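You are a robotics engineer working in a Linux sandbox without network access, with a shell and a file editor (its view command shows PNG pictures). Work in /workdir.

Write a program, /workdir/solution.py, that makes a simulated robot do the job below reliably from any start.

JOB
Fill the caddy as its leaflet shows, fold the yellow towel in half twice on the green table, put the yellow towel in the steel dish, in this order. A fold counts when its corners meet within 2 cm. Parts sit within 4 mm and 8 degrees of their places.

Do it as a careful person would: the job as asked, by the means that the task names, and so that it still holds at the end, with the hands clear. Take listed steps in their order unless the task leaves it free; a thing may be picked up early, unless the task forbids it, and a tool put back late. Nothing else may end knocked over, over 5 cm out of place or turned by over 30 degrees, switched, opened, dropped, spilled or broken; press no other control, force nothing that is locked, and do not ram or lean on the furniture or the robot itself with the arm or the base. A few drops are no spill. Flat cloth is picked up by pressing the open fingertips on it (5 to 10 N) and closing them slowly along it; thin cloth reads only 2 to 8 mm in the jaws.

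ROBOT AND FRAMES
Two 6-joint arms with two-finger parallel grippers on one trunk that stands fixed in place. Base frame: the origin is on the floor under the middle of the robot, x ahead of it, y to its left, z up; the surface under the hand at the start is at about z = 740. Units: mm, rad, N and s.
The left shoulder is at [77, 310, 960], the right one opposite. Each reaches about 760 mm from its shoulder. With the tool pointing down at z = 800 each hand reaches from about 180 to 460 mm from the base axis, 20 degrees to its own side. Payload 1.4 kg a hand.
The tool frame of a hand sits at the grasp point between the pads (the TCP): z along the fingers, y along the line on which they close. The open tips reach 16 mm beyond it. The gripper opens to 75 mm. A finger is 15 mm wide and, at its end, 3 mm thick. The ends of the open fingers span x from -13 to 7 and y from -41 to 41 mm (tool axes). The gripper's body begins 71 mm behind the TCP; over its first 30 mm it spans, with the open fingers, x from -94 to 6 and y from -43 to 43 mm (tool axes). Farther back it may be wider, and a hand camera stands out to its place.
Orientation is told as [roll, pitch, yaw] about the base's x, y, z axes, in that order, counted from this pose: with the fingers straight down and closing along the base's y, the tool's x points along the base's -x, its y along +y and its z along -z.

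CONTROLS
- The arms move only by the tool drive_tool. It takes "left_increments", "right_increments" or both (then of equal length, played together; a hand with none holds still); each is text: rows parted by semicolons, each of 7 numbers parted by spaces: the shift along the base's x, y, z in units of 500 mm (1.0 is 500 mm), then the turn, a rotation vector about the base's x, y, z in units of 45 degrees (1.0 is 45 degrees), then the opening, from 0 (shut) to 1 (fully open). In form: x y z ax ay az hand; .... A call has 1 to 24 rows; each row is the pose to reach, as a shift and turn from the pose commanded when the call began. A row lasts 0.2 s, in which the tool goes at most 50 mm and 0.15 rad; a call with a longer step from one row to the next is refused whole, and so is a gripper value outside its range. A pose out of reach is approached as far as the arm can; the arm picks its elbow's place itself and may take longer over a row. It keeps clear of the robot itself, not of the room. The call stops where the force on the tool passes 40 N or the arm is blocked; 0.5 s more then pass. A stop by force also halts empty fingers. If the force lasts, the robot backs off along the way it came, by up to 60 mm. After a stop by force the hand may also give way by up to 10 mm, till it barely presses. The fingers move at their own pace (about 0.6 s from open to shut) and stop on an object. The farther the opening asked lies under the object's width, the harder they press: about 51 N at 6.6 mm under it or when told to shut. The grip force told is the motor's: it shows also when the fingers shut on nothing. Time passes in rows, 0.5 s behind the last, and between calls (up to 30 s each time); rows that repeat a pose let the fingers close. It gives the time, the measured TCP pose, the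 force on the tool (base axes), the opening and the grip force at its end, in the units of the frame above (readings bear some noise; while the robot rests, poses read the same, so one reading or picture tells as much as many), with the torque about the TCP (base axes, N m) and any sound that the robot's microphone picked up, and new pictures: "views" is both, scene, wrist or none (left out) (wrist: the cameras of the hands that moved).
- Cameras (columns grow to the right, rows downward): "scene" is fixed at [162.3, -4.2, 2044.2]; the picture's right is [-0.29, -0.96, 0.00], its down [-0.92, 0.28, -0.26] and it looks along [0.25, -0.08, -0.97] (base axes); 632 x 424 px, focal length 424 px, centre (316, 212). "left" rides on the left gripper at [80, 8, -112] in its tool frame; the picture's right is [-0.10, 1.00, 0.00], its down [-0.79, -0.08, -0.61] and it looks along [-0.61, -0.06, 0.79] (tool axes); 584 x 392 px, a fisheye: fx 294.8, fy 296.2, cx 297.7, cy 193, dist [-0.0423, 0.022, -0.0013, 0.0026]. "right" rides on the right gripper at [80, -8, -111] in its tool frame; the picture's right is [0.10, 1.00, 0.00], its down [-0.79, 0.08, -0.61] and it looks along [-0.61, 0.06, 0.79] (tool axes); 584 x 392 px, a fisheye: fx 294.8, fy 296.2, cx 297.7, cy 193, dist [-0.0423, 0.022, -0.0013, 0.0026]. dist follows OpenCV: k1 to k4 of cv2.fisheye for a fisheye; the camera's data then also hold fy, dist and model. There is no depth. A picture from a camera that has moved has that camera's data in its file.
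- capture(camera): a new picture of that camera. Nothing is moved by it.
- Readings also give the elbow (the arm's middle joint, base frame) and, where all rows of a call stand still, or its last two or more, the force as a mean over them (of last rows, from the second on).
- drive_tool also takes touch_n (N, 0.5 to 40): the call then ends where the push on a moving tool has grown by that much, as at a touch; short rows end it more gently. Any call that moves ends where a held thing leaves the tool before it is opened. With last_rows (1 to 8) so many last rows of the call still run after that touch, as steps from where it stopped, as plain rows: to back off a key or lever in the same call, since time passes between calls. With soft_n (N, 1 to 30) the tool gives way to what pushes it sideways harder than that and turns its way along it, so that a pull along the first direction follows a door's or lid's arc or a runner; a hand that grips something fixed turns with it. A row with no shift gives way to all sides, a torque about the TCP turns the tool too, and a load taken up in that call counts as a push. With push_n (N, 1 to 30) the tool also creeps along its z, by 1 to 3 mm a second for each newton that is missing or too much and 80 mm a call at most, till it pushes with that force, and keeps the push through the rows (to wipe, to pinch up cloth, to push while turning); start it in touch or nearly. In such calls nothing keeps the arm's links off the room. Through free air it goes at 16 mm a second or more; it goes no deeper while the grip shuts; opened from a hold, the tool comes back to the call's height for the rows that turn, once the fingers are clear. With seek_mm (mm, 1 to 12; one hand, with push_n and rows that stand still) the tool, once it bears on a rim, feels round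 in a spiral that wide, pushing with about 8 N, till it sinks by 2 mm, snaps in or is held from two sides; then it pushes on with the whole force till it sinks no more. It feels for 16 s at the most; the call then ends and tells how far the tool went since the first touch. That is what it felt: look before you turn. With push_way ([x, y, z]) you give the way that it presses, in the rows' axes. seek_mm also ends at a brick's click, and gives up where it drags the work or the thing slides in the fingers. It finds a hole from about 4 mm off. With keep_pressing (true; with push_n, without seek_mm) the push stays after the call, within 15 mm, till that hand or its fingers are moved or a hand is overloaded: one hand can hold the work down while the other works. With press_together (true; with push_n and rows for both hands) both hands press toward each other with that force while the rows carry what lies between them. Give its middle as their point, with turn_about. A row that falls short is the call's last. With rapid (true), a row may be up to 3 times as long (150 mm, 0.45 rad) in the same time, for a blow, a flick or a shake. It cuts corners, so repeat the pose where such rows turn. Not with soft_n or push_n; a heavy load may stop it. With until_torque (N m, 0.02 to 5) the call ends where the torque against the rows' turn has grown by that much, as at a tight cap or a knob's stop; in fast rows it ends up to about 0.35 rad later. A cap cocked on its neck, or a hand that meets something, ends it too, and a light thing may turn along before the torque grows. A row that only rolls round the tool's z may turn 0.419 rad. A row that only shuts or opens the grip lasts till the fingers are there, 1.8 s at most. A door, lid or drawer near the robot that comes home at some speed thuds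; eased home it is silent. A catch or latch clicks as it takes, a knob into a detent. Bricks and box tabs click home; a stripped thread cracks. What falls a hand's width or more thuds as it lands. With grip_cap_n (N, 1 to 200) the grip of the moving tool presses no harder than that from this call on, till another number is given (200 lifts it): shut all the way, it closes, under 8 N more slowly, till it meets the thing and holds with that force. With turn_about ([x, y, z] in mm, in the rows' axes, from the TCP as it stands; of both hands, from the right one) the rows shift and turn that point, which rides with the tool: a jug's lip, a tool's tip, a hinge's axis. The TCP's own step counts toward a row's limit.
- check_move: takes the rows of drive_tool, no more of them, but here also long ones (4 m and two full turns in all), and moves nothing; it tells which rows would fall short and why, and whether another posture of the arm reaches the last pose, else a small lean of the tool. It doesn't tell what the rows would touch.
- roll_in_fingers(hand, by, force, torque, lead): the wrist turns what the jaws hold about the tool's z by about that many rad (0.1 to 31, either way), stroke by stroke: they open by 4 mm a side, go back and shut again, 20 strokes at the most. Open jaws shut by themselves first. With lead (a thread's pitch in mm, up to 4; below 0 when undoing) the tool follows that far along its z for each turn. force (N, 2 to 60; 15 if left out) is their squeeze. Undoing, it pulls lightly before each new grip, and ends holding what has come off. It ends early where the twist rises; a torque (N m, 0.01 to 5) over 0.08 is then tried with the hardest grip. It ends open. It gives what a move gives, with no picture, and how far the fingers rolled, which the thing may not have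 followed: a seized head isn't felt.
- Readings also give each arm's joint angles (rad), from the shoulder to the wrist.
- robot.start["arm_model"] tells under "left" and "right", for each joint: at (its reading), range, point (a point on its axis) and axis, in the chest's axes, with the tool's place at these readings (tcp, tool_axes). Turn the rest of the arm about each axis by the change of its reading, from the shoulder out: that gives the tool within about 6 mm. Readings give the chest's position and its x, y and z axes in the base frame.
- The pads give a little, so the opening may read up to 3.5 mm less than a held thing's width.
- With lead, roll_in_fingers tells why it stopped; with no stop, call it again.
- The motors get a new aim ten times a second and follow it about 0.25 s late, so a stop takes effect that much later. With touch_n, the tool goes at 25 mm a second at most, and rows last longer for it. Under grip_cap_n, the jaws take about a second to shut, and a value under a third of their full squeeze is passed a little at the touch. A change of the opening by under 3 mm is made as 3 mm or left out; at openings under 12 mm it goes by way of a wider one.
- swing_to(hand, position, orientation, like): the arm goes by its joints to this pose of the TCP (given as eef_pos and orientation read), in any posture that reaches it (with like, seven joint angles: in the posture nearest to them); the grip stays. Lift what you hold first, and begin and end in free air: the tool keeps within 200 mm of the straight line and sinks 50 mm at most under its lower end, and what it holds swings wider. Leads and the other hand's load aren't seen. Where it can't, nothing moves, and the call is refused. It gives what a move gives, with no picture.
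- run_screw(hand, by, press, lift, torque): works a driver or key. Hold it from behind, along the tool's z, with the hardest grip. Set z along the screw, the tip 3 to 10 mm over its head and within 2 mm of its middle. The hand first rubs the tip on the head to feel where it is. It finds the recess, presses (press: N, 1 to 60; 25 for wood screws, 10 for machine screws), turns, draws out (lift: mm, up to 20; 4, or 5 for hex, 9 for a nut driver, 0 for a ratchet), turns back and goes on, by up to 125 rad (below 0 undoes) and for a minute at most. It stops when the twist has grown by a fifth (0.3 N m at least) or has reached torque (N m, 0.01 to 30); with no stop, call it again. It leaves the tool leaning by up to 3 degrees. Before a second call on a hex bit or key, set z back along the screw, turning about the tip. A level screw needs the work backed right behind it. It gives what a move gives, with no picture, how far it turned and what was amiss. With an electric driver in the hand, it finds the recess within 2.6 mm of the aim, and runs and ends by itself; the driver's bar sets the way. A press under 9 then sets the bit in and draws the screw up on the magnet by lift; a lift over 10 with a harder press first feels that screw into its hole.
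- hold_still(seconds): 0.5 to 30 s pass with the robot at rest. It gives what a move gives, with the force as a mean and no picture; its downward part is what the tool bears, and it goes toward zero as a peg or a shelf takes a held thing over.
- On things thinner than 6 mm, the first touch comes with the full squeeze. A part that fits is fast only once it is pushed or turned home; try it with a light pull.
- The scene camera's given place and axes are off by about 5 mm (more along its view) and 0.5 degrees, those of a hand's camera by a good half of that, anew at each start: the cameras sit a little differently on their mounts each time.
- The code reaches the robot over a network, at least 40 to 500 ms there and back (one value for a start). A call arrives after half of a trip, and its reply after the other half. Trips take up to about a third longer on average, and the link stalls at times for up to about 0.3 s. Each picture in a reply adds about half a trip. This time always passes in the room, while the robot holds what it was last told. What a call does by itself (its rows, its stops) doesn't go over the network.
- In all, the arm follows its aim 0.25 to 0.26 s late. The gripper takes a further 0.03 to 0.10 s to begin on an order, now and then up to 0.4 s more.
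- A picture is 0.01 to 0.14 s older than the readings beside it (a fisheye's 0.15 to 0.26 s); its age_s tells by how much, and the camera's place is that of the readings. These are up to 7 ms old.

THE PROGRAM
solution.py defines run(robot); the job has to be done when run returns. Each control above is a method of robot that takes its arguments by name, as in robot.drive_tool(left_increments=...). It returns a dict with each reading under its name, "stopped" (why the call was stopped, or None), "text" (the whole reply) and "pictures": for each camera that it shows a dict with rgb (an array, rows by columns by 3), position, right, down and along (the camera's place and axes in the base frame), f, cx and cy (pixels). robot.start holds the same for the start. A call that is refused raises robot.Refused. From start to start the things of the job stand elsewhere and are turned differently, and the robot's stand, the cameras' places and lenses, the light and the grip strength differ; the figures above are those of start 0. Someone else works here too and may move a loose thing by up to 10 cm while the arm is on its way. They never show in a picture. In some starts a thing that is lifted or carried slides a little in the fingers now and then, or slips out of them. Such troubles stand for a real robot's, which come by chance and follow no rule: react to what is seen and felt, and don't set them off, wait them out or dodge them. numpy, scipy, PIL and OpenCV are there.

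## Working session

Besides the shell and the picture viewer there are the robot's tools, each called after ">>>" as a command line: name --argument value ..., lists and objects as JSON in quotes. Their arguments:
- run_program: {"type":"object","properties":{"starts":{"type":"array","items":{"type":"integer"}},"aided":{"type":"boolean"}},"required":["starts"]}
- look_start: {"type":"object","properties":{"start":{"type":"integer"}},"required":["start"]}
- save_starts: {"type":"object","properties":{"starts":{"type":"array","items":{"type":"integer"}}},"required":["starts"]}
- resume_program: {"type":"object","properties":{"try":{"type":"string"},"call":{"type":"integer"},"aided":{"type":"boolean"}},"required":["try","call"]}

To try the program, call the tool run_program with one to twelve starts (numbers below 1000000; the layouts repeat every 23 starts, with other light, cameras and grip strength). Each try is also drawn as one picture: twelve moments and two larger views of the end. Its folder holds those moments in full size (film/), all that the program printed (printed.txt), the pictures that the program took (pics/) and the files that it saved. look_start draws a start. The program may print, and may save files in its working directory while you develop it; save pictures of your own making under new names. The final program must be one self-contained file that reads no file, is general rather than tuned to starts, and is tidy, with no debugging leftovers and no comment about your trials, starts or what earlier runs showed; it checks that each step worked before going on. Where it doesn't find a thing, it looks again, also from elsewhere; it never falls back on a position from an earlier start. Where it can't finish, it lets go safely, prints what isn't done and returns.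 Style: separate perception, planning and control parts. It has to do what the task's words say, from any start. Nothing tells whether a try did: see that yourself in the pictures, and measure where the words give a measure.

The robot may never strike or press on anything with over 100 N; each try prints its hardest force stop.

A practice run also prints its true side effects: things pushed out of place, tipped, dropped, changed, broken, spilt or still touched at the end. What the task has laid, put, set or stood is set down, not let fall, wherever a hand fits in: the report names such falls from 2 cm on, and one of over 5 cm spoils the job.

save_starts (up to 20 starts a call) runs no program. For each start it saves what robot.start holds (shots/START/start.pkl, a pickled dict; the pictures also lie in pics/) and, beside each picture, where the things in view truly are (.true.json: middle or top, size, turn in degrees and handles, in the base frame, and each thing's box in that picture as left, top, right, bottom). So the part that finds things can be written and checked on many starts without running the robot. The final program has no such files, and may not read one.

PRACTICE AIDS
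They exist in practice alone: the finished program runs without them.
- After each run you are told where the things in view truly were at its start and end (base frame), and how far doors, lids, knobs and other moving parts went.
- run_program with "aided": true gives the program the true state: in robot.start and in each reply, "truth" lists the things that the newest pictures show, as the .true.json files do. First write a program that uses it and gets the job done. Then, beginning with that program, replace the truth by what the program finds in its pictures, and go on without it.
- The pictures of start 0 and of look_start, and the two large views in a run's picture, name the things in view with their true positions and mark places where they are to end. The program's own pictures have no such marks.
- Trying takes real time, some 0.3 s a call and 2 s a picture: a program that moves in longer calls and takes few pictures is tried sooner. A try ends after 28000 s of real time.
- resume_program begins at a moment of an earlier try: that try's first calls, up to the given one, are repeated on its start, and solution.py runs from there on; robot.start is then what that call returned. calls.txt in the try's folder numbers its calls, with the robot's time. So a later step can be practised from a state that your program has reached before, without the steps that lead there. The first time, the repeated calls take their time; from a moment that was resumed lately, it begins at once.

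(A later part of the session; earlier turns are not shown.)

```bash
cd /workdir; cat src/i_towel.py
```

```text
from h_caddy import *  # build: drop

# ======================================================================================
# Control: taking and leaving cloth
# ======================================================================================


class Hold:
    """Cloth in a hand: the opening that gathered it, and toward which finger (1 or -1 along y) its edge lies."""

    def __init__(self, opening, edge, pinch=None):
        self.opening, self.edge, self.pinch = opening, edge, pinch


class ClothHands:
    """The ways in which the hands take cloth and leave it."""

    def __init__(self, operator):
        self.operator, self.rig, self.scene, self.space = operator, operator.rig, operator.scene, operator.space
        self.planner = ClothPlanner(self.space)
        self.holds = {}

    def map_towel(self, middle, size=150.0, cell=2.0, z=CLOTH_Z):
        """Look at the towel from above till all of its outline is well seen."""
        self.operator.park("left")
        towel = TowelMap(middle, 225.0 * cell, cell, z)
        points = Grid(np.subtract(middle[:2], size), np.add(middle[:2], size), size).points(z).reshape(-1, 3)
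        for _ in range(4):
            view = self.operator.view("right", points, (300.0, 360.0, 420.0), towel.eyes)
            towel.add(view, self.scene.hidden("towel", "dish"))
            if not towel.area:
                self.scene.lost.add("towel")
                raise Trouble("the towel is not where it was")
            points = towel.doubtful(0.12)[::3]
            if len(points) < 2:
                break
            points = points + 25.0 * line_of_sight(towel.middle, points)[0]
        self.scene.things["towel"] = Heap(towel)
        return towel

    def sight(self, side, point, reach=30.0):
        """The corner near the point as the hand's own camera shows it now, in the arm's terms; or None."""
        view = self.operator.look(side)
        patch = TowelMap(point, 130.0, 1.0)
        patch.add(view, self.scene.hidden("towel"))
        seen = patch.corner_near(point, reach)
        return seen and seen.placed(view.slack)

    def hover(self, side, pose, opening):
        """Bring the hand to where its camera shows the cloth that it is to touch at this pose."""
        above = self.space.lifted(side, pose, pose.p[2] + SIGHT_HEIGHT)
        if above is None:
            raise Trouble(f"the {side} hand cannot get above the towel")
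        self.operator.go(side, above, opening, ignore=("towel",))

    def press(self, poses, force):
        """Bring the fingertips down to these poses from just above, and press them on the cloth."""
        rig = self.rig
        above = {side: pose.shifted(8.0 * UP) for side, pose in poses.items()}
        rig.follow({side: [pose] for side, pose in above.items()}, step=25.0)
        rig.settle(above, 1.0, 2)
        rig.nudge({side: rig.arms[side].give(pose, -force * UP, pose.to_world(FINGER_TIP * UP)) - 8.0 * np.eye(6)[2]
                   for side, pose in poses.items()}, step=10.0, rest=2)

    def wipe(self, openings, still, level=True):
        """Bring the fingers to these openings slowly; one (1 or -1 along y; 0 for neither) stays where it is."""
        arms = self.rig.arms
        changes = {side: opening - arms[side].width for side, opening in openings.items()}
        shares = np.linspace(0.0, 1.0, 2 + round(max(map(abs, changes.values())) / 7.0))[1:]
        shifts = {side: -still[side] * changes[side] / 2 * unit(self.rig.hand(side).R[:, 1] * (1.0, 1.0, not level))
                  for side in openings}
        done = self.rig.drive({side: [arms[side].aim.shifted(share * shifts[side]) for share in shares] for side in openings},
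                              {side: list(arms[side].width + shares * changes[side]) for side in openings})
        if not done:
            self.rig.grip(openings, 2)
        return shifts

    def gather(self, side, pose, hold, force, thickness):
        """Gather the cloth under the open fingertips toward the inner one and lift it a little.

        Tells whether the fingers then hold about this thickness; if not, they put it back.
        """
        self.press({side: pose}, force)
        shift = self.wipe({side: 0.0}, {side: -hold.edge * (1.0 - thickness[0] / hold.opening)})[side]
        self.rig.move(side, pose.shifted(shift + 15.0 * UP), step=12.0)
        self.holds[side] = hold
        note('pinch', side, hold.opening, force, 'tilt', tilt_of(pose) * 57, 'width', self.rig.arms[side].width)
        if thickness[0] < self.rig.arms[side].width < thickness[1]:
            return True
        self.leave({side: pose.shifted(shift)})
        return False

    def take_corner(self, pinch, reach=25.0):
        """Pinch the corner, with a wider opening each time that the fingers miss."""
        side = pinch.side
        for opening in (PINCH_OPENING, PINCH_OPENING + 10.0, PINCH_OPENING + 20.0):
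            pose = self.planner.pinch_hand(pinch.anew(pinch.corner, opening))
            if pose is not None:
                self.hover(side, pose, opening)
                seen = self.sight(side, pinch.corner.point, reach)
                note('sight', side, seen and (seen.point - pinch.corner.point, seen.flaw))
                if seen is None or seen.inward @ pinch.corner.inward < 0.8:
                    raise Trouble("the towel's corner is not where it was")
                pinch = pinch.anew(seen, opening)
                pose = self.planner.pinch_hand(pinch)
            if pose is None:
                raise Trouble(f"the {side} hand cannot reach the towel's corner")
            if self.gather(side, pose, Hold(opening, -np.sign(pose.R[:, 1] @ pinch.inward), pinch), 6.0, (1.0, 40.0)):
                return
        raise Trouble(f"the {side} hand does not get hold of the towel")

    def check_holds(self):
        if any(self.rig.arms[side].width < 1.0 for side in self.holds):
            raise Trouble("the towel has slipped out of the fingers")

    def lift_off(self, poses):
        self.rig.follow({side: [self.space.lifted(side, pose, pose.p[2] + rise) or pose for rise in (10.0, 45.0)]
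                         for side, pose in poses.items()}, step=15.0)

    def leave(self, poses, force=3.0):
        """Set the held cloth down, and wipe what the fingers have gathered flat again toward its edge."""
        self.press(poses, force)
        holds = {side: self.holds.pop(side) for side in poses}
        shifts = self.wipe({side: min(hold.opening + 12.0, FULL_OPENING) for side, hold in holds.items()},
                           {side: -hold.edge for side, hold in holds.items()})
        self.lift_off({side: pose.shifted(shifts[side]) for side, pose in poses.items()})

    def let_go(self):
        """Lower whatever cloth the hands still hold onto the table, open them and go up."""
        downs = {}
        for side in self.holds:
            hand = self.rig.hand(side)
            poses = (self.planner.hand_at(side, at_height(hand.p + shift, CLOTH_Z + 15.0), bearing(-hand.R[:, 0]), lean=True)
                     for shift in (0.3 * (hand.p[2] - CLOTH_Z - 40.0) * heading(0.0), np.zeros(3)))
            downs[side] = next((pose for pose in poses if pose is not None and self.planner.free(side, pose)), hand)
        self.holds = {}
        if downs:
            self.rig.follow({side: [pose] for side, pose in downs.items()}, step=25.0)
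            self.rig.grip({side: 50.0 for side in downs}, 3)
        for side in SIDES:
            if self.rig.hand(side).p[2] < TABLE_Z + 110.0:
                self.operator.rise(side, 60.0)

    def drag(self, drag):
        side = drag.pinch.side
        self.operator.park(other(side))
        self.take_corner(drag.pinch)
        self.rig.move(side, *drag.way[:-1], drag.way[-1].shifted(12.0 * UP), step=28.0)
        self.check_holds()
        self.leave({side: drag.way[-1]})

    def haul(self, side, first, last):
        """Take the heap by its middle and slide it along the table."""
        self.operator.park(other(side))
        self.hover(side, first, 60.0)
        if not self.gather(side, first, Hold(60.0, 0.0), 8.0, (1.0, 60.0)):
            raise Trouble(f"the {side} hand does not get hold of the towel")
        self.rig.move(side, last.shifted(15.0 * UP), last.shifted(6.0 * UP), step=22.0)
        self.holds.pop(side)
        self.rig.grip({side: 55.0}, 3)
        self.operator.rise(side, 70.0)

    def slide(self, side, point, yaw, shift, force):
        """Draw the uppermost layer along by the shift, with both fingertips set lightly on it about this point."""
        pose = self.planner.hand_at(side, point, yaw, rise=45.0)
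        if pose is None:
            raise Trouble(f"the {side} hand cannot reach the towel's corner")
        self.operator.go(side, pose.shifted(30.0 * UP), 26.0, ignore=("towel", "dish"))
        self.press({side: pose}, force)
        before = self.rig.hand(side).to_world(TIP_REACH * UP)
        self.rig.nudge({side: np.array([*shift, 0.0, 0.0, 0.0])}, step=4.0, rest=2)
        note('slid', side, shift, self.rig.hand(side).to_world(TIP_REACH * UP) - before, 'at', before - point)
        self.lift_off({side: pose.shifted(shift)})


# ======================================================================================
# Control: spreading, folding and stowing the towel
# ======================================================================================
# The hem's way (ahead of the site, height) from where the towel hangs free till its lower half lies on the table.
DRAPE = ((15.0, 365.0), (110.0, 275.0), (240.0, 135.0))
# The upper half is laid a little askew, by this angle, because it gains on the lower one in the second fold.
SKEW = 0.04


class TowelWork(ClothHands):
    """Spreads the towel, folds it twice and lays it in the dish."""

    def __init__(self, operator):
        super().__init__(operator)
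        self.site = self.planner.site()[0]
        self.tried = []

    def untried(self, *points):
        """Whether a move on the cloth at these points is new, or has already come to nothing."""
        return not any(len(tried) == len(points) and np.abs(np.subtract(tried, points)).max() < 15.0 for tried in self.tried)

    def spread(self):
        """Make one move toward a short hem that lies free where both hands reach it; gives that hem once it does."""
        planner, towel = self.planner, self.map_towel(self.scene.things["towel"].middle)
        hems = sorted(towel.hems(), key=lambda hem: hem.flaw + 1.0 * hem.along[1] - 2.0 * len(hem.flat))
        self.log_map(towel, 'hems', [(hem.left.point[:2], hem.right.point[:2], round(hem.flaw, 1), hem.flat) for hem in hems])
        for hem in hems:
            if planner.hem_pinches(hem) and self.untried(hem.left.point, hem.right.point):
                self.tried.append((hem.left.point, hem.right.point))
                return hem
            drag = planner.align(towel, hem, self.site)
            if drag is not None and self.untried(drag.pinch.corner.point):
                break
        else:
            corners = [corner for corner in towel.tips() if self.untried(corner.point)][:4]
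            drag = corners and planner.stretch(towel, corners[0])
            haul = None if drag or not self.untried(towel.middle) else planner.haul(towel, self.site)
            if haul is not None:
                self.tried.append((towel.middle,))
                note('haul', haul[0], haul[1].p, haul[2].p)
                return self.haul(*haul)
            drag = drag or next(filter(None, (planner.stretch(towel, corner) for corner in corners[1:])), None)
        if drag is None:
            self.tried = []
            raise Trouble("no corner of the towel can be taken")
        self.tried = self.tried[-3:] + [(drag.pinch.corner.point,)]
        note('drag', drag.pinch.side, drag.pinch.hem, drag.pinch.sense, drag.pinch.corner.point, drag.pinch.corner.flaw, drag.way[-1].p, drag.cost)
        return self.drag(drag)

    def hem_hands(self, line, ahead, height, lean=True):
        return self.planner.hem_hands(line, {side: self.holds[side].pinch.inset for side in SIDES}, ahead, height, lean)

    def carry_hem(self, line, way, step=28.0, rest=1):
        """Carry the held hem through these places (ahead, height), counted from a line on the table."""
        stops = [self.hem_hands(line, *stop) for stop in way]
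        if None in stops:
            raise Trouble("the hands cannot carry the hem there")
        if not self.rig.follow({side: [stop[side] for stop in stops] for side in SIDES}, step=step, rest=rest):
            note(self.rig.reply['text'][:300])
            raise Trouble("the hands were stopped with the towel")
        self.check_holds()

    def take_hem(self, hem):
        """Take the hem in both hands; tells whether each holds a single, flat corner."""
        left, right, step = self.planner.hem_pinches(hem)
        self.operator.park("right")
        self.take_corner(left)
        self.rig.move("left", self.rig.hand("left").shifted(step), step=15.0)
        self.take_corner(right, 45.0)
        self.check_holds()
        self.carry_hem(self.site, [(50.0, 110.0)], rest=0)
        return all(self.holds[side].pinch.corner.flaw < 1.8 and self.rig.arms[side].width < 6.5 for side in SIDES)

    def hang(self, shake):
        self.carry_hem(self.site, [(10.0, 250.0), (-40.0, 400.0)], 35.0, 3)
        if shake:
            beats = [(30.0, 0.0, 10.0), (-20.0, 0.0, -45.0)] * 4 + [(0.0, 0.0, 0.0)] * 6
            self.rig.drive({side: [self.rig.arms[side].aim.shifted(beat) for beat in beats] for side in SIDES}, rapid=True)
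        self.log('hang')

    def lay_out(self):
        """Lay the hanging towel out away from the robot, which leaves its other hem free."""
        far = next((far for far in (330.0, 310.0, 290.0, 270.0) if self.hem_hands(self.site, far, 12.0)), 240.0)
        self.carry_hem(self.site, [*DRAPE, (far, 40.0), (far, 12.0)], 25.0)
        self.holds = {}
        self.rig.grip({side: 50.0 for side in SIDES}, 4)
        self.lift_off({side: self.rig.hand(side) for side in SIDES})

    def lower_corners(self, line, reach):
        """The square corners near this line's ends, each as its own hand sees it."""
        found = {}
        for side in SIDES:
            seen = self.sight(side, line.to_world((0.0, OUTWARD[side] * TOWEL_WIDTH / 2, 0.0)), reach)
            note('lower', side, seen and (seen.point, seen.flaw, seen.inward * 10))
            if seen is not None and seen.flaw < 2.5 and seen.inward @ heading(-OUTWARD[side] * math.pi / 4) > 0.85:
                found[side] = seen.point
        return found

    def drape(self):
        """Lay the hanging towel's lower half on the table and bring the held hem back; gives the lower corners."""
        self.carry_hem(self.site, DRAPE, 25.0)
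        self.log('apex')
        self.carry_hem(self.site, [(170.0, 120.0), (115.0, 95.0)], 22.0, 0)
        corners = {}
        for shift in (0.0, -40.0):
            self.carry_hem(self.site, [(80.0 + shift, 55.0)], 22.0)
            corners.update(self.lower_corners(self.site.shifted((shift + 10.0, 0.0, 0.0)), 65.0))
            if len(corners) == 2:
                break
        self.log('near', False)
        if len(corners) == 2 and abs(np.linalg.norm(corners["left"] - corners["right"]) - TOWEL_WIDTH) < 12.0:
            return corners
        return None

    def first_fold(self, hem):
        """Hang the towel by the hem, lay its lower half on the table and bring the hem back over the lower corners.

        Gives those corners; or None, if the towel could only be laid out flatter.
        """
        sound = self.take_hem(hem)
        for attempt in range(2 * sound):
            self.hang(attempt > 0)
            corners = self.drape()
            if corners is not None:
                break
        else:
            self.hang(True)
            return self.lay_out()
        depth = np.mean([self.holds[side].pinch.depth for side in SIDES])
        self.carry_hem(line_between(corners), [(depth + 8.0, 35.0)], 15.0)
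        corners.update(self.lower_corners(line_between(corners), 15.0))
        crease = Pose((TOWEL_LENGTH / 2, 0.0, 0.0), np.eye(3))
        line = line_between(corners) @ crease @ Pose(np.zeros(3), rot_z(SKEW / 2)) @ crease.inverse()
        hands = self.hem_hands(line, depth - 10.0, 2.0, False)
        if hands is None:
            raise Trouble("the hands cannot set the hem down")
        self.log('before', False)
        self.leave(hands)
        self.log('left')
        return corners

    def see_layers(self, side, corner, layers):
        """Look at a corner frame of the folded towel: where its top layer and the whole of it end, and the view's slack."""
        self.operator.park(other(side))
        points, eyes = corner.to_world([(x, y, 0.0) for x in (-20.0, 25.0, 70.0) for y in (-20.0, 25.0, 70.0)]), []
        for _ in range(2):
            view = self.operator.view(side, points, (220.0, 260.0, 300.0), eyes)
            top = layer_ends(view, corner, corner.p[2] + 4.5 * (layers - 1), True)
            whole = layer_ends(view, corner, corner.p[2] + 2.0 * (layers - 1), False)
            if top is not None and whole is not None:
                return top, whole, view.slack
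            eyes.append(view.camera.pose.p)
        raise Trouble("the towel's corner cannot be seen")

    def true_up(self, side, corner, layers, lowest, wanted):
        """Draw the top layer along till its corner lies at `wanted` from the lowest one; gives how it lies in the end."""
        for attempt in range(self.ROUNDS + 1):
            top, whole, slack = self.see_layers(side, corner, layers)
            known = corner.to_local(slack.inverse().to_world(lowest)) * (1.0, 1.0, 0.0)
            offset = np.where(top - whole > 3.0, top - whole, np.minimum(top - known, 0.0))
            miss = (wanted - offset) * ((1.0, 0.0, 0.0) if layers == 2 else (1.0, 1.0, 0.0))
            self.log('layers', False); note('   ', side, 'top', top, 'whole', whole, 'known', known, 'offset', offset, 'miss', miss)
            if attempt == self.ROUNDS or np.linalg.norm(miss) < 4.5 or np.linalg.norm(miss) > 35.0:
                return offset
            point = slack.to_world(corner.to_world(top + (22.0, 32.0, 3.0 * (layers - 1) - 2.0)))
            self.slide(side, point, bearing(corner.R[:, 0]), corner.R @ miss, self.SLIDE)

    def measure(self, middle, length, width, z=CLOTH_Z):
        """The folded towel as a rectangle, which has to be of about this size."""
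        towel = self.map_towel(middle, 100.0, 1.5, z)
        folded = towel.rectangle()
        self.log_map(towel, 'f1' if width > 200 else 'f2', folded.frame.p, folded.size, round(folded.stray))
        if not folded.fits(length, width):
            raise Trouble("the fold has not come out square")
        return folded

    def second_fold(self, folded):
        """Pinch both layers at the left edge, lay them over on the right one and slip out from under them."""
        poses = self.planner.flip(folded)
        if poses is None:
            raise Trouble("the right hand cannot turn the towel's edge over")
        self.operator.park("left")
        for force in (11.0, 15.0, 19.0):
            self.hover("right", poses[0], FLAP_OPENING)
            slack = self.operator.look("right").slack
            if self.gather("right", slack @ poses[0], Hold(FLAP_OPENING, 1.0), force, (6.5, 14.0)):
                break
        else:
            raise Trouble("the right hand does not get hold of both layers")
        self.rig.move("right", *(slack @ pose for pose in poses[1:]), step=16.0)
        self.check_holds()
        self.log('low')
        self.holds = {}
        self.wipe({"right": 70.0}, {"right": -1.0}, level=False)
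        hand = self.rig.hand("right")
        self.rig.move("right", *(hand.shifted(folded.frame.R @ step)
                                 for step in ((0.0, -45.0, 3.0), (0.0, -80.0, 20.0), (0.0, -85.0, 70.0))), step=12.0)

    def find_dish(self):
        dish = self.scene.things["dish"].pose
        points = dish.to_world([(x, y, 15.0) for x in (-160.0, 0.0, 160.0) for y in (-130.0, 0.0, 130.0)])
        views = []
        for _ in range(2):
            views.append(self.operator.view("right", points, (330.0, 380.0, 430.0), [view.camera.pose.p for view in views]))
        found = search_dish(views, self.scene.calibration)
        note('dish', dish.p, found and found.pose.p)
        if found is None:
            raise Trouble("the dish is not where it was")
        self.scene.things["dish"] = found

    def stow(self, folded, opening):
        """Take the twice folded towel by its spine, carry it to the dish and lay it in."""
        self.find_dish()
        pose, hang = self.planner.spine_hand(folded, opening), folded.size[1] + 12.0 - opening
        way = pose and self.planner.into_dish(hang, folded.size[1])
        if way is None:
            raise Trouble("the right hand cannot bring the towel to the dish")
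        self.hover("right", pose, opening)
        pose = self.operator.look("right").slack @ pose
        if not self.gather("right", pose, Hold(opening, 1.0), 8.0, (6.0, 30.0)):
            raise Trouble("the right hand does not get hold of the towel's spine")
        self.log('spine')
        hand = self.rig.hand("right")
        high = Pose(at_height(hand.p - 0.6 * hang * folded.frame.R[:, 1], way[0].p[2]), hand.R)
        self.rig.move("right", hand.shifted(0.4 * hang * UP), high, step=16.0)
        self.log('lifted')
        self.rig.move("right", *self.space.sweep("right", high, way[0]), step=25.0, rest=2)
        self.check_holds()
        self.log('over')
        self.rig.move("right", *way[1:-1], step=14.0)
        self.log('laid')
        self.leave({"right": way[-1]}, 4.0)


def line_between(corners):
    """The frame between the "left" and the "right" corner whose y axis runs from right to left."""
    return Pose((corners["left"] + corners["right"]) / 2, rot_z(bearing(corners["left"] - corners["right"]) - math.pi / 2))
```

```bash
cd /workdir; cat src/d_towel.py src/d_scene.py
```

```text
from c_things import *  # build: drop

# ======================================================================================
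# Perception: the towel
# ======================================================================================
CLOTH_Z = TABLE_Z + 3.0
TOWEL_WIDTH, TOWEL_LENGTH = 278.0, 385.0


def fit_line(points):
    """A point on the best straight line through the points, its direction and their scatter about it."""
    middle = points.mean(axis=0)
    values, vectors = np.linalg.eigh((points - middle).T @ (points - middle) / len(points))
    direction = vectors[:, -1] * (np.sign(vectors[:, -1] @ (points[-1] - points[0])) or 1.0)
    return middle, direction, math.sqrt(max(values[-2], 0.0))


def crossing(first, second):
    """Where two level lines (point, direction) meet."""
    (p, u), (q, v) = first[:2], second[:2]
    return p + u * np.cross(q - p, v)[2] / (np.cross(u, v)[2] + 1e-9)


class Corner:
    """A corner of the outline; `ahead` leaves it anticlockwise along the outline and `behind` clockwise."""

    def __init__(self, point, ahead, behind, flaw, index):
        self.point, self.ahead, self.behind, self.flaw, self.index = point, ahead, behind, flaw, index
        self.inward = unit(ahead + behind)

    def placed(self, pose):
        return Corner(pose.to_world(self.point), pose.R @ self.ahead, pose.R @ self.behind, self.flaw, self.index)


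class Hem:
    """A short side of the towel that lies free between two corners, named as seen from outside the cloth.

    `flat` names the ends that lie flat; at the other one, if there is one, the cloth is bunched.
    """

    def __init__(self, left, right):
        self.left, self.right, self.flat = left, right, []
        self.span, self.along = np.linalg.norm(right.point - left.point), unit(right.point - left.point)
        self.flaw = left.flaw + right.flaw + max(TOWEL_WIDTH - 10.0 - self.span, 0.0) / 25.0


class TowelMap:
    """The towel's outline on the table, put together from views."""

    STEP = 2.0

    def __init__(self, middle, half=450.0, cell=2.0, z=CLOTH_Z):
        self.grid, self.z = Grid(np.asarray(middle)[:2] - half, np.asarray(middle)[:2] + half, cell), z
        self.points = self.grid.points(z)
        self.rgb = np.full(self.points.shape, np.nan, np.float32)
        self.quality = np.zeros(self.grid.shape)
        self.bare = np.zeros(self.grid.shape, bool)
        self.mask = self.bare.copy()
        self.outline = np.zeros((0, 3))
        self.eyes = []

    def add(self, view, hidden=None):
        rgb = view.colours(self.points)
        sight = view.camera.pose.p - self.points
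        length = np.linalg.norm(sight, axis=-1)
        quality = np.where(np.isfinite(rgb[..., 0]), (sight[..., 2] / length) ** 3 * 300.0 / (length + 300.0), 0.0)
        if hidden is not None:
            quality[hidden(view.camera.pose.p, self.points)] = 0.0
        better = quality > self.quality
        self.rgb[better], self.quality[better] = rgb[better], quality[better]
        self.bare |= ndimage.binary_erosion(is_table(rgb) & (quality > 0.1))
        self.eyes.append(view.camera.pose.p)
        self._trace()

    def _trace(self):
        mask = ndimage.binary_closing(is_towel(self.rgb) & ~self.bare, iterations=2)
        labels, count = ndimage.label(ndimage.binary_opening(mask))
        sizes = np.bincount(labels.ravel())[1:] * self.grid.cell ** 2
        if count == 0 or sizes.max() < 1500.0:
            self.mask, self.outline = np.zeros_like(mask), np.zeros((0, 3))
            return
        self.mask = ndimage.binary_fill_holes(ndimage.binary_dilation(labels == sizes.argmax() + 1) & mask)
        fine = cv2.resize(cv2.GaussianBlur(self.mask.astype(np.float32), (0, 0), 0.7), None, fx=2, fy=2)
        contours = cv2.findContours((fine > 0.42).astype(np.uint8), cv2.RETR_EXTERNAL, cv2.CHAIN_APPROX_NONE)[0]
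        points = self.grid.place(max(contours, key=len)[:, 0, ::-1] / 2.0 - 0.25, self.z)
        points = ndimage.gaussian_filter1d(points, 1.0, axis=0, mode="wrap")
        points = points[::-1] if np.cross(points, np.roll(points, -1, axis=0))[:, 2].sum() < 0 else points
        run = np.concatenate([[0.0], np.cumsum(np.linalg.norm(np.diff(points, axis=0), axis=1))])
        self.outline = np.stack([np.interp(np.arange(0.0, run[-1], self.STEP), run, axis) for axis in points.T], 1)

    @property
    def area(self):
        return self.mask.sum() * self.grid.cell ** 2

    @property
    def middle(self):
        return self.points[self.mask].mean(axis=0)

    def doubtful(self, least=0.2):
        """Points of the outline next to which the table has not been seen well."""
        near = ndimage.minimum_filter(self.quality, 7)
        return self.outline[self.grid.lookup(near, self.outline) < least]

    def stretch(self, index, first, last):
        """The outline from `first` to `last` mm onward from the point with this index."""
        steps = np.arange(round(first / self.STEP), round(last / self.STEP), 1 if last > first else -1)
        return self.outline[(index + steps) % len(self.outline)]

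    def corners(self):
        """The outline's convex corners, those most like a flat, free corner of the cloth first."""
        if len(self.outline) < 60:
            return []
        ahead, behind = (np.roll(self.outline, k, axis=0) - self.outline for k in (-10, 10))
        angles = np.arctan2(np.cross(ahead, behind)[:, 2], np.sum(ahead * behind, axis=1)) % (2 * math.pi)
        peaks = (angles == ndimage.minimum_filter1d(angles, 17, mode="wrap")) & (angles < 2.5)
        shade = np.nan_to_num(self.rgb[..., 0])
        seen = ndimage.minimum_filter(self.quality, 5) > 0.05
        corners = []
        for index in np.flatnonzero(peaks):
            lines = [fit_line(self.stretch(index, sign * 6.0, sign * 46.0)) for sign in (1.0, -1.0)]
            point, angle = crossing(*lines), math.acos(np.clip(lines[0][1] @ lines[1][1], -1.0, 1.0))
            blunt = np.linalg.norm(self.stretch(index, -10.0, 10.0) - point, axis=1).min()
            point = point if blunt < 8.0 else self.outline[index]
            patch = point + np.array([a * lines[0][1] + b * lines[1][1]
                                      for a in range(7, 46, 4) for b in range(7, 46, 4) if a + b < 62])
            tones = self.grid.lookup(shade, patch)
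            flaw = ((angle - math.pi / 2) / 0.3) ** 2 + (max(blunt - 2.0, 0.0) / 3.0) ** 2
            flaw += (lines[0][2] ** 2 + lines[1][2] ** 2) / 1.2 ** 2 + (tones.std() / (tones.mean() + 1) / 0.1) ** 2
            if self.grid.lookup(seen, self.stretch(index, -20.0, 20.0)).min() > 0.5:
                corners.append(Corner(point, lines[0][1], lines[1][1], math.sqrt(flaw), index))
        return sorted(corners, key=lambda corner: corner.flaw)

    def tips(self):
        """The corners by how likely they are the cloth's own: in a heap, those stand out farthest."""
        return sorted(self.corners(), key=lambda corner: corner.flaw - min(np.linalg.norm(corner.point - self.middle), 165.0) / 10.0)

    def corner_near(self, point, reach=30.0):
        near = [corner for corner in self.corners() if np.linalg.norm((corner.point - point)[:2]) < reach]
        return near[0] if near else None

    def straight_run(self, corner, sign):
        """How far the outline runs on from the corner, ahead (1) or behind (-1), without a bend."""
        points = self.stretch(corner.index, 0.0, sign * 420.0)
        chords = line_of_sight(points[0], points[10:])[0]
        turned = np.sum(chords[:-12] * line_of_sight(points[10:-12], points[22:])[0], axis=1) < 0.87
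        return self.STEP * (14 + np.argmax([*turned, True]))

    def hems(self):
        """The stretches of the outline that are short sides of the towel, the flattest first."""
        hems, shade = [], np.nan_to_num(self.rgb[..., 0])
        for left, right in itertools.permutations([corner for corner in self.corners() if corner.flaw < 5.0], 2):
            hem, run = Hem(left, right), self.STEP * ((right.index - left.index) % len(self.outline))
            if not -55.0 < hem.span - TOWEL_WIDTH < 12.0 or run > 1.1 * hem.span:
                continue
            edge, inward = self.stretch(left.index, 16.0, run - 16.0), np.cross(UP, hem.along)
            border = self.grid.lookup(shade, edge[:, None] + np.outer((8.0, 14.0, 20.0, 26.0), inward))
            for end, strip, along in (("left", border[:-35], left.ahead), ("right", border[35:], -right.behind)):
                if getattr(hem, end).flaw < 2.0 and along @ hem.along > 0.92 and strip.std() < 0.08 * strip.mean():
                    hem.flat.append(end)
            if hem.flat and np.abs((edge - left.point) @ inward).max() < 20.0:
                hems.append(hem)
        return sorted(hems, key=lambda hem: (-len(hem.flat), hem.flaw))

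    def rectangle(self, yaw=0.0):
        """The rectangle that fits the outline's sides, with its x axis near this yaw."""
        turn = math.radians(cv2.minAreaRect(self.outline[:, :2].astype(np.float32))[2])
        frame = Pose(self.middle, rot_z(yaw + wrap(4 * (turn - yaw)) / 4))
        for _ in range(2):
            local = frame.to_local(self.outline)[:, :2]
            scaled = (local - (local.max(axis=0) + local.min(axis=0)) / 2) / np.ptp(local, axis=0)
            sides = [(sign * scaled[:, axis] > 0.25) & (np.abs(scaled[:, 1 - axis]) < 0.4)
                     for axis in (0, 1) for sign in (-1, 1)]
            slopes = [np.polyfit(local[side, 1 - k // 2], local[side, k // 2], 1)[0] for k, side in enumerate(sides)]
            low, high = np.reshape([np.median(local[side, k // 2]) for k, side in enumerate(sides)], (2, 2)).T
            frame = frame @ Pose((*(low + high) / 2, 0.0), rot_z(np.mean(slopes * np.array([-1, -1, 1, 1]))))
        return Rectangle(frame, high - low, np.abs(np.max(np.abs(frame.to_local(self.outline)[:, :2]) - (high - low) / 2, axis=1)))


class Rectangle:
    """The folded towel's frame and size, and how far its outline strays from that."""

    def __init__(self, frame, size, strays):
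        self.frame, self.size, self.stray = frame, size, float(np.quantile(strays, 0.95))

    def corner(self, x, y):
        """The frame at a corner (x and y are 1 or -1) whose axes run inward along the sides."""
        return self.frame @ Pose((x * self.size[0] / 2, y * self.size[1] / 2, 0.0), np.diag([-x, -y, 1.0]))

    def fits(self, length, width):
        return self.stray < 14.0 and all(-12.0 < excess < 24.0 for excess in self.size - (length, width))


def layer_ends(view, corner, z, uppermost):
    """Where the uppermost layer, or else the cloth as a whole, ends at this corner frame; None if that is not seen.

    Lines are followed outward from within the cloth: a layer's edge shows as a sudden fall in brightness.
    """
    run, depths = np.arange(65.0, -30.0, -0.5), np.array([15.0, 15.0, 0.0])
    for axis, spread in ((0, 30.0), (1, 30.0), (0, 14.0), (1, 14.0)):
        lines = depths[1 - axis] + np.linspace(4.0, 4.0 + spread, 12)
        rgb = view.colours(at_height(corner.p, z) + lines[:, None, None] * corner.R[:, 1 - axis]
                           + run[:, None] * corner.R[:, axis])
        shade = ndimage.gaussian_filter(np.log(rgb[..., 0] + rgb[..., 1] + 10.0), 0.7)
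        ends = (rgb[..., 0] < 1.35 * rgb[..., 2])[:, 3:-2] | uppermost & (shade[:, :-5] - shade[:, 5:] > 0.13)
        if ends.any(axis=1).mean() < 0.7:
            return None
        depths[axis] = np.median(run[ends.argmax(axis=1)][ends.any(axis=1)]) - (2.0 if uppermost else 1.0)
    return depths


class Heap(Thing):
    """The towel as something to keep clear of: a mound over its outline."""

    def __init__(self, towel):
        self.grid, self.middle = towel.grid, towel.middle
        self.gaps = towel.grid.cell * (ndimage.distance_transform_edt(~towel.mask)
                                       - ndimage.distance_transform_edt(towel.mask))

    def distance(self, points):
        gaps, heights = self.grid.lookup(self.gaps, points, 200.0), np.asarray(points)[..., 2] - TABLE_Z
        return np.maximum(np.maximum(gaps + 8.0, heights - 55.0), 0.7 * (gaps + heights))

    def hides(self, eye, points):
        rays = line_of_sight(eye, points)[0]
        return np.any([self.distance(points - back * rays) < -3.0 for back in (10.0, 25.0, 40.0)], axis=0)
from d_towel import *  # build: drop

# ======================================================================================
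# Perception: the scene as a whole
# ======================================================================================
# The plate that carries the arms reaches out over the table.
PLATE = Block.box(Pose((0.0, 0.0, 841.0), np.eye(3)), (168.0, 500.0, 16.0))
HOLE_DEPTH = 17.0
# Where each part belongs, in the leaflet's order: its hole, and its foot's height above that hole's floor.
SEATS = {"bowl": ("bowl", 0.0), "soap": ("bowl", 4.0), "lid": ("bowl", 36.0), "wax": ("wax", 0.0),
         "oil": ("oil", 0.0), "talc": ("talc", 0.0), "flask": ("flask", 0.0), "brush": ("brush", 0.0)}


def seat_in_caddy(name):
    hole, rise = SEATS[name]
    return Pose((*CADDY_HOLES[hole][:2], rise - HOLE_DEPTH), np.eye(3))


class Scene:
    """Where the things are, kept up to date from the views."""

    def __init__(self, calibration):
        self.calibration = calibration
        self.things = {}
        self.seated = {}
        self.lost = set()

    @property
    def empty_holes(self):
        return [name for name in CADDY_HOLES if name not in self.seated]

    def seat(self, name):
        return self.calibration.caddy @ seat_in_caddy(name)

    def hidden(self, *but, held=()):
        return hidden_by([thing for name, thing in self.things.items() if name not in but] + [PLATE, *held])

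    def follow_caddy(self):
        caddy = self.calibration.caddy
        half_height = (CADDY_TOP - TABLE_Z) / 2
        self.things["caddy"] = Block.box(caddy.shifted(-half_height * UP), (*CADDY_HALF, half_height))
        for name, place in self.seated.items():
            self.things[name] = Solid(SHAPES[name], caddy @ place)

    def align(self, view, held=()):
        """Place the view exactly, by the caddy and the table's edges. Tells whether the caddy was where it is thought to be."""
        found = self.calibration.absorb(view, self.empty_holes, self.hidden("caddy", held=held))
        if self.calibration.has_caddy:
            self.follow_caddy()
        return found

    def find_caddy(self, views, held=()):
        """Search the views for the caddy (near its last place, if it had one), and confirm it by its edges."""
        calibration = self.calibration
        known, last = calibration.has_caddy, calibration.state[calibration.CADDY].copy()
        grid = Grid(last[:2] - 250.0, last[:2] + 250.0, 3.0) if known else Grid((50.0, -750.0), (800.0, 750.0), 4.0)
        yaws = last[2] + np.arange(-0.9, 0.91, 0.075) if known else np.arange(0.0, 2 * math.pi, 0.1)
        for view in views:
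            score, place = search_caddy(view, grid, yaws, self.empty_holes)
            if score > 0.3:
                calibration.set_caddy(place)
                self.follow_caddy()
                if self.align(view, held):
                    return True
        calibration.set_caddy(last)
        calibration.has_caddy = known
        self.follow_caddy()
        return False

    def free_feet(self, views, middle=None, reach=None):
        """Places on the table that the views show as not bare and that no large thing takes up."""
        points = table_grid(self.calibration, 5.0).points(TABLE_Z).reshape(-1, 3)
        keep = top_view(views, points, "table") < 0.62
        keep &= np.any([np.isfinite(view.colours(points)[:, 0]) for view in views], axis=0)
        for name in {"caddy", "dish", "leaflet"} & set(self.things):
            keep &= self.things[name].distance(points + 5.0 * UP) > 3.0
        return points[keep if middle is None else keep & (np.linalg.norm(points - middle, axis=1) < reach)]

    def find_part(self, name, views, feet):
        """Search these places for a loose part; tells whether it was found."""
        for _ in range(3):
            score, foot = search_part(views, SHAPES[name], feet) if len(feet) else (0.0, None)
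            if score < 0.3:
                break
            near = sorted(views, key=lambda view: -part_evidence(view, SHAPES[name], foot[None])[1][0])[:3]
            part, share = fit_part(near, Solid.standing(SHAPES[name], foot), on_level(4.0), self.hidden(name, "towel"))
            if share > 0.45:
                self.things[name] = part
                self.lost.discard(name)
                return True
            feet = feet[np.linalg.norm(feet - foot, axis=1) > 15.0]
        self.lost.add(name)
        return False

    def take_in(self, views, in_hand=()):
        """Find everything anew in views of the whole table."""
        self.things = {}
        for view in views:
            self.calibration.place(view)
        if not self.find_caddy(views):
            self.things = {}
            return
        for view in views:
            self.align(view)
        if not self.calibration.has_table:
            self.calibration.set_table(search_table(views))
            for view in views + views:
                self.align(view)
        for name, search in (("dish", search_dish), ("leaflet", search_leaflet)):
            thing = search(views, self.calibration)
            self.things.update({name: thing} if thing else {})
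        feet = self.free_feet(views)
        for name in SEATS:
            if name not in self.seated and name not in in_hand:
                self.find_part(name, views, feet)
        towel = TowelMap(self.calibration.table.p, TABLE_HALF[1], 4.0)
        for view in views:
            towel.add(view)
        if towel.area:
            self.things["towel"] = Heap(towel)

    def check_parts(self, view, held=()):
        """See whether the loose parts that the view should show are still there, and follow those that are not."""
        for name in [name for name in SEATS if name in self.things and name not in self.seated]:
            part = self.things[name]
            axis = part.pose.to_world(np.outer((0.1, 0.5, 0.9), part.shape.height * UP))
            agreement, weight = part_evidence(view, part.shape, part.pose.p[None])
            if weight[0] < 0.45 or self.hidden(name, held=held)(view.camera.pose.p, axis).any():
                continue
            fitted, share = fit_part([view], part, on_level(3.0), self.hidden(name, held=held))
            if share > 0.45:
                self.things[name] = fitted
            elif agreement[0] < 0.25:
                self.find_part(name, [view], self.free_feet([view], part.pose.p, 130.0))

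    def shows_soap_in_bowl(self, view):
        """Whether the bowl stands in its hole and is pink where the seated soap has its top."""
        seat = self.seat("soap")
        top = seat.to_world(Curve.circle((0.0, 0.0, SHAPES["soap"].height), 10.0, 24).points)
        pink = likeness(view.colours(top), COLOUR_NAMES.index("pink"))
        bowl = fit_part([view], self.things["bowl"], on_level(1.0, 1.0, 0.02), hidden_by([PLATE]), (4.0, 2.5, 2.0))
        note('soap', np.sum(pink > 0.1), np.isfinite(pink).sum(), np.nanmedian(pink), bowl[1])
        return np.sum(pink > 0.05) >= max(8, 0.7 * np.isfinite(pink).sum()) and bowl[1] > 0.3
```

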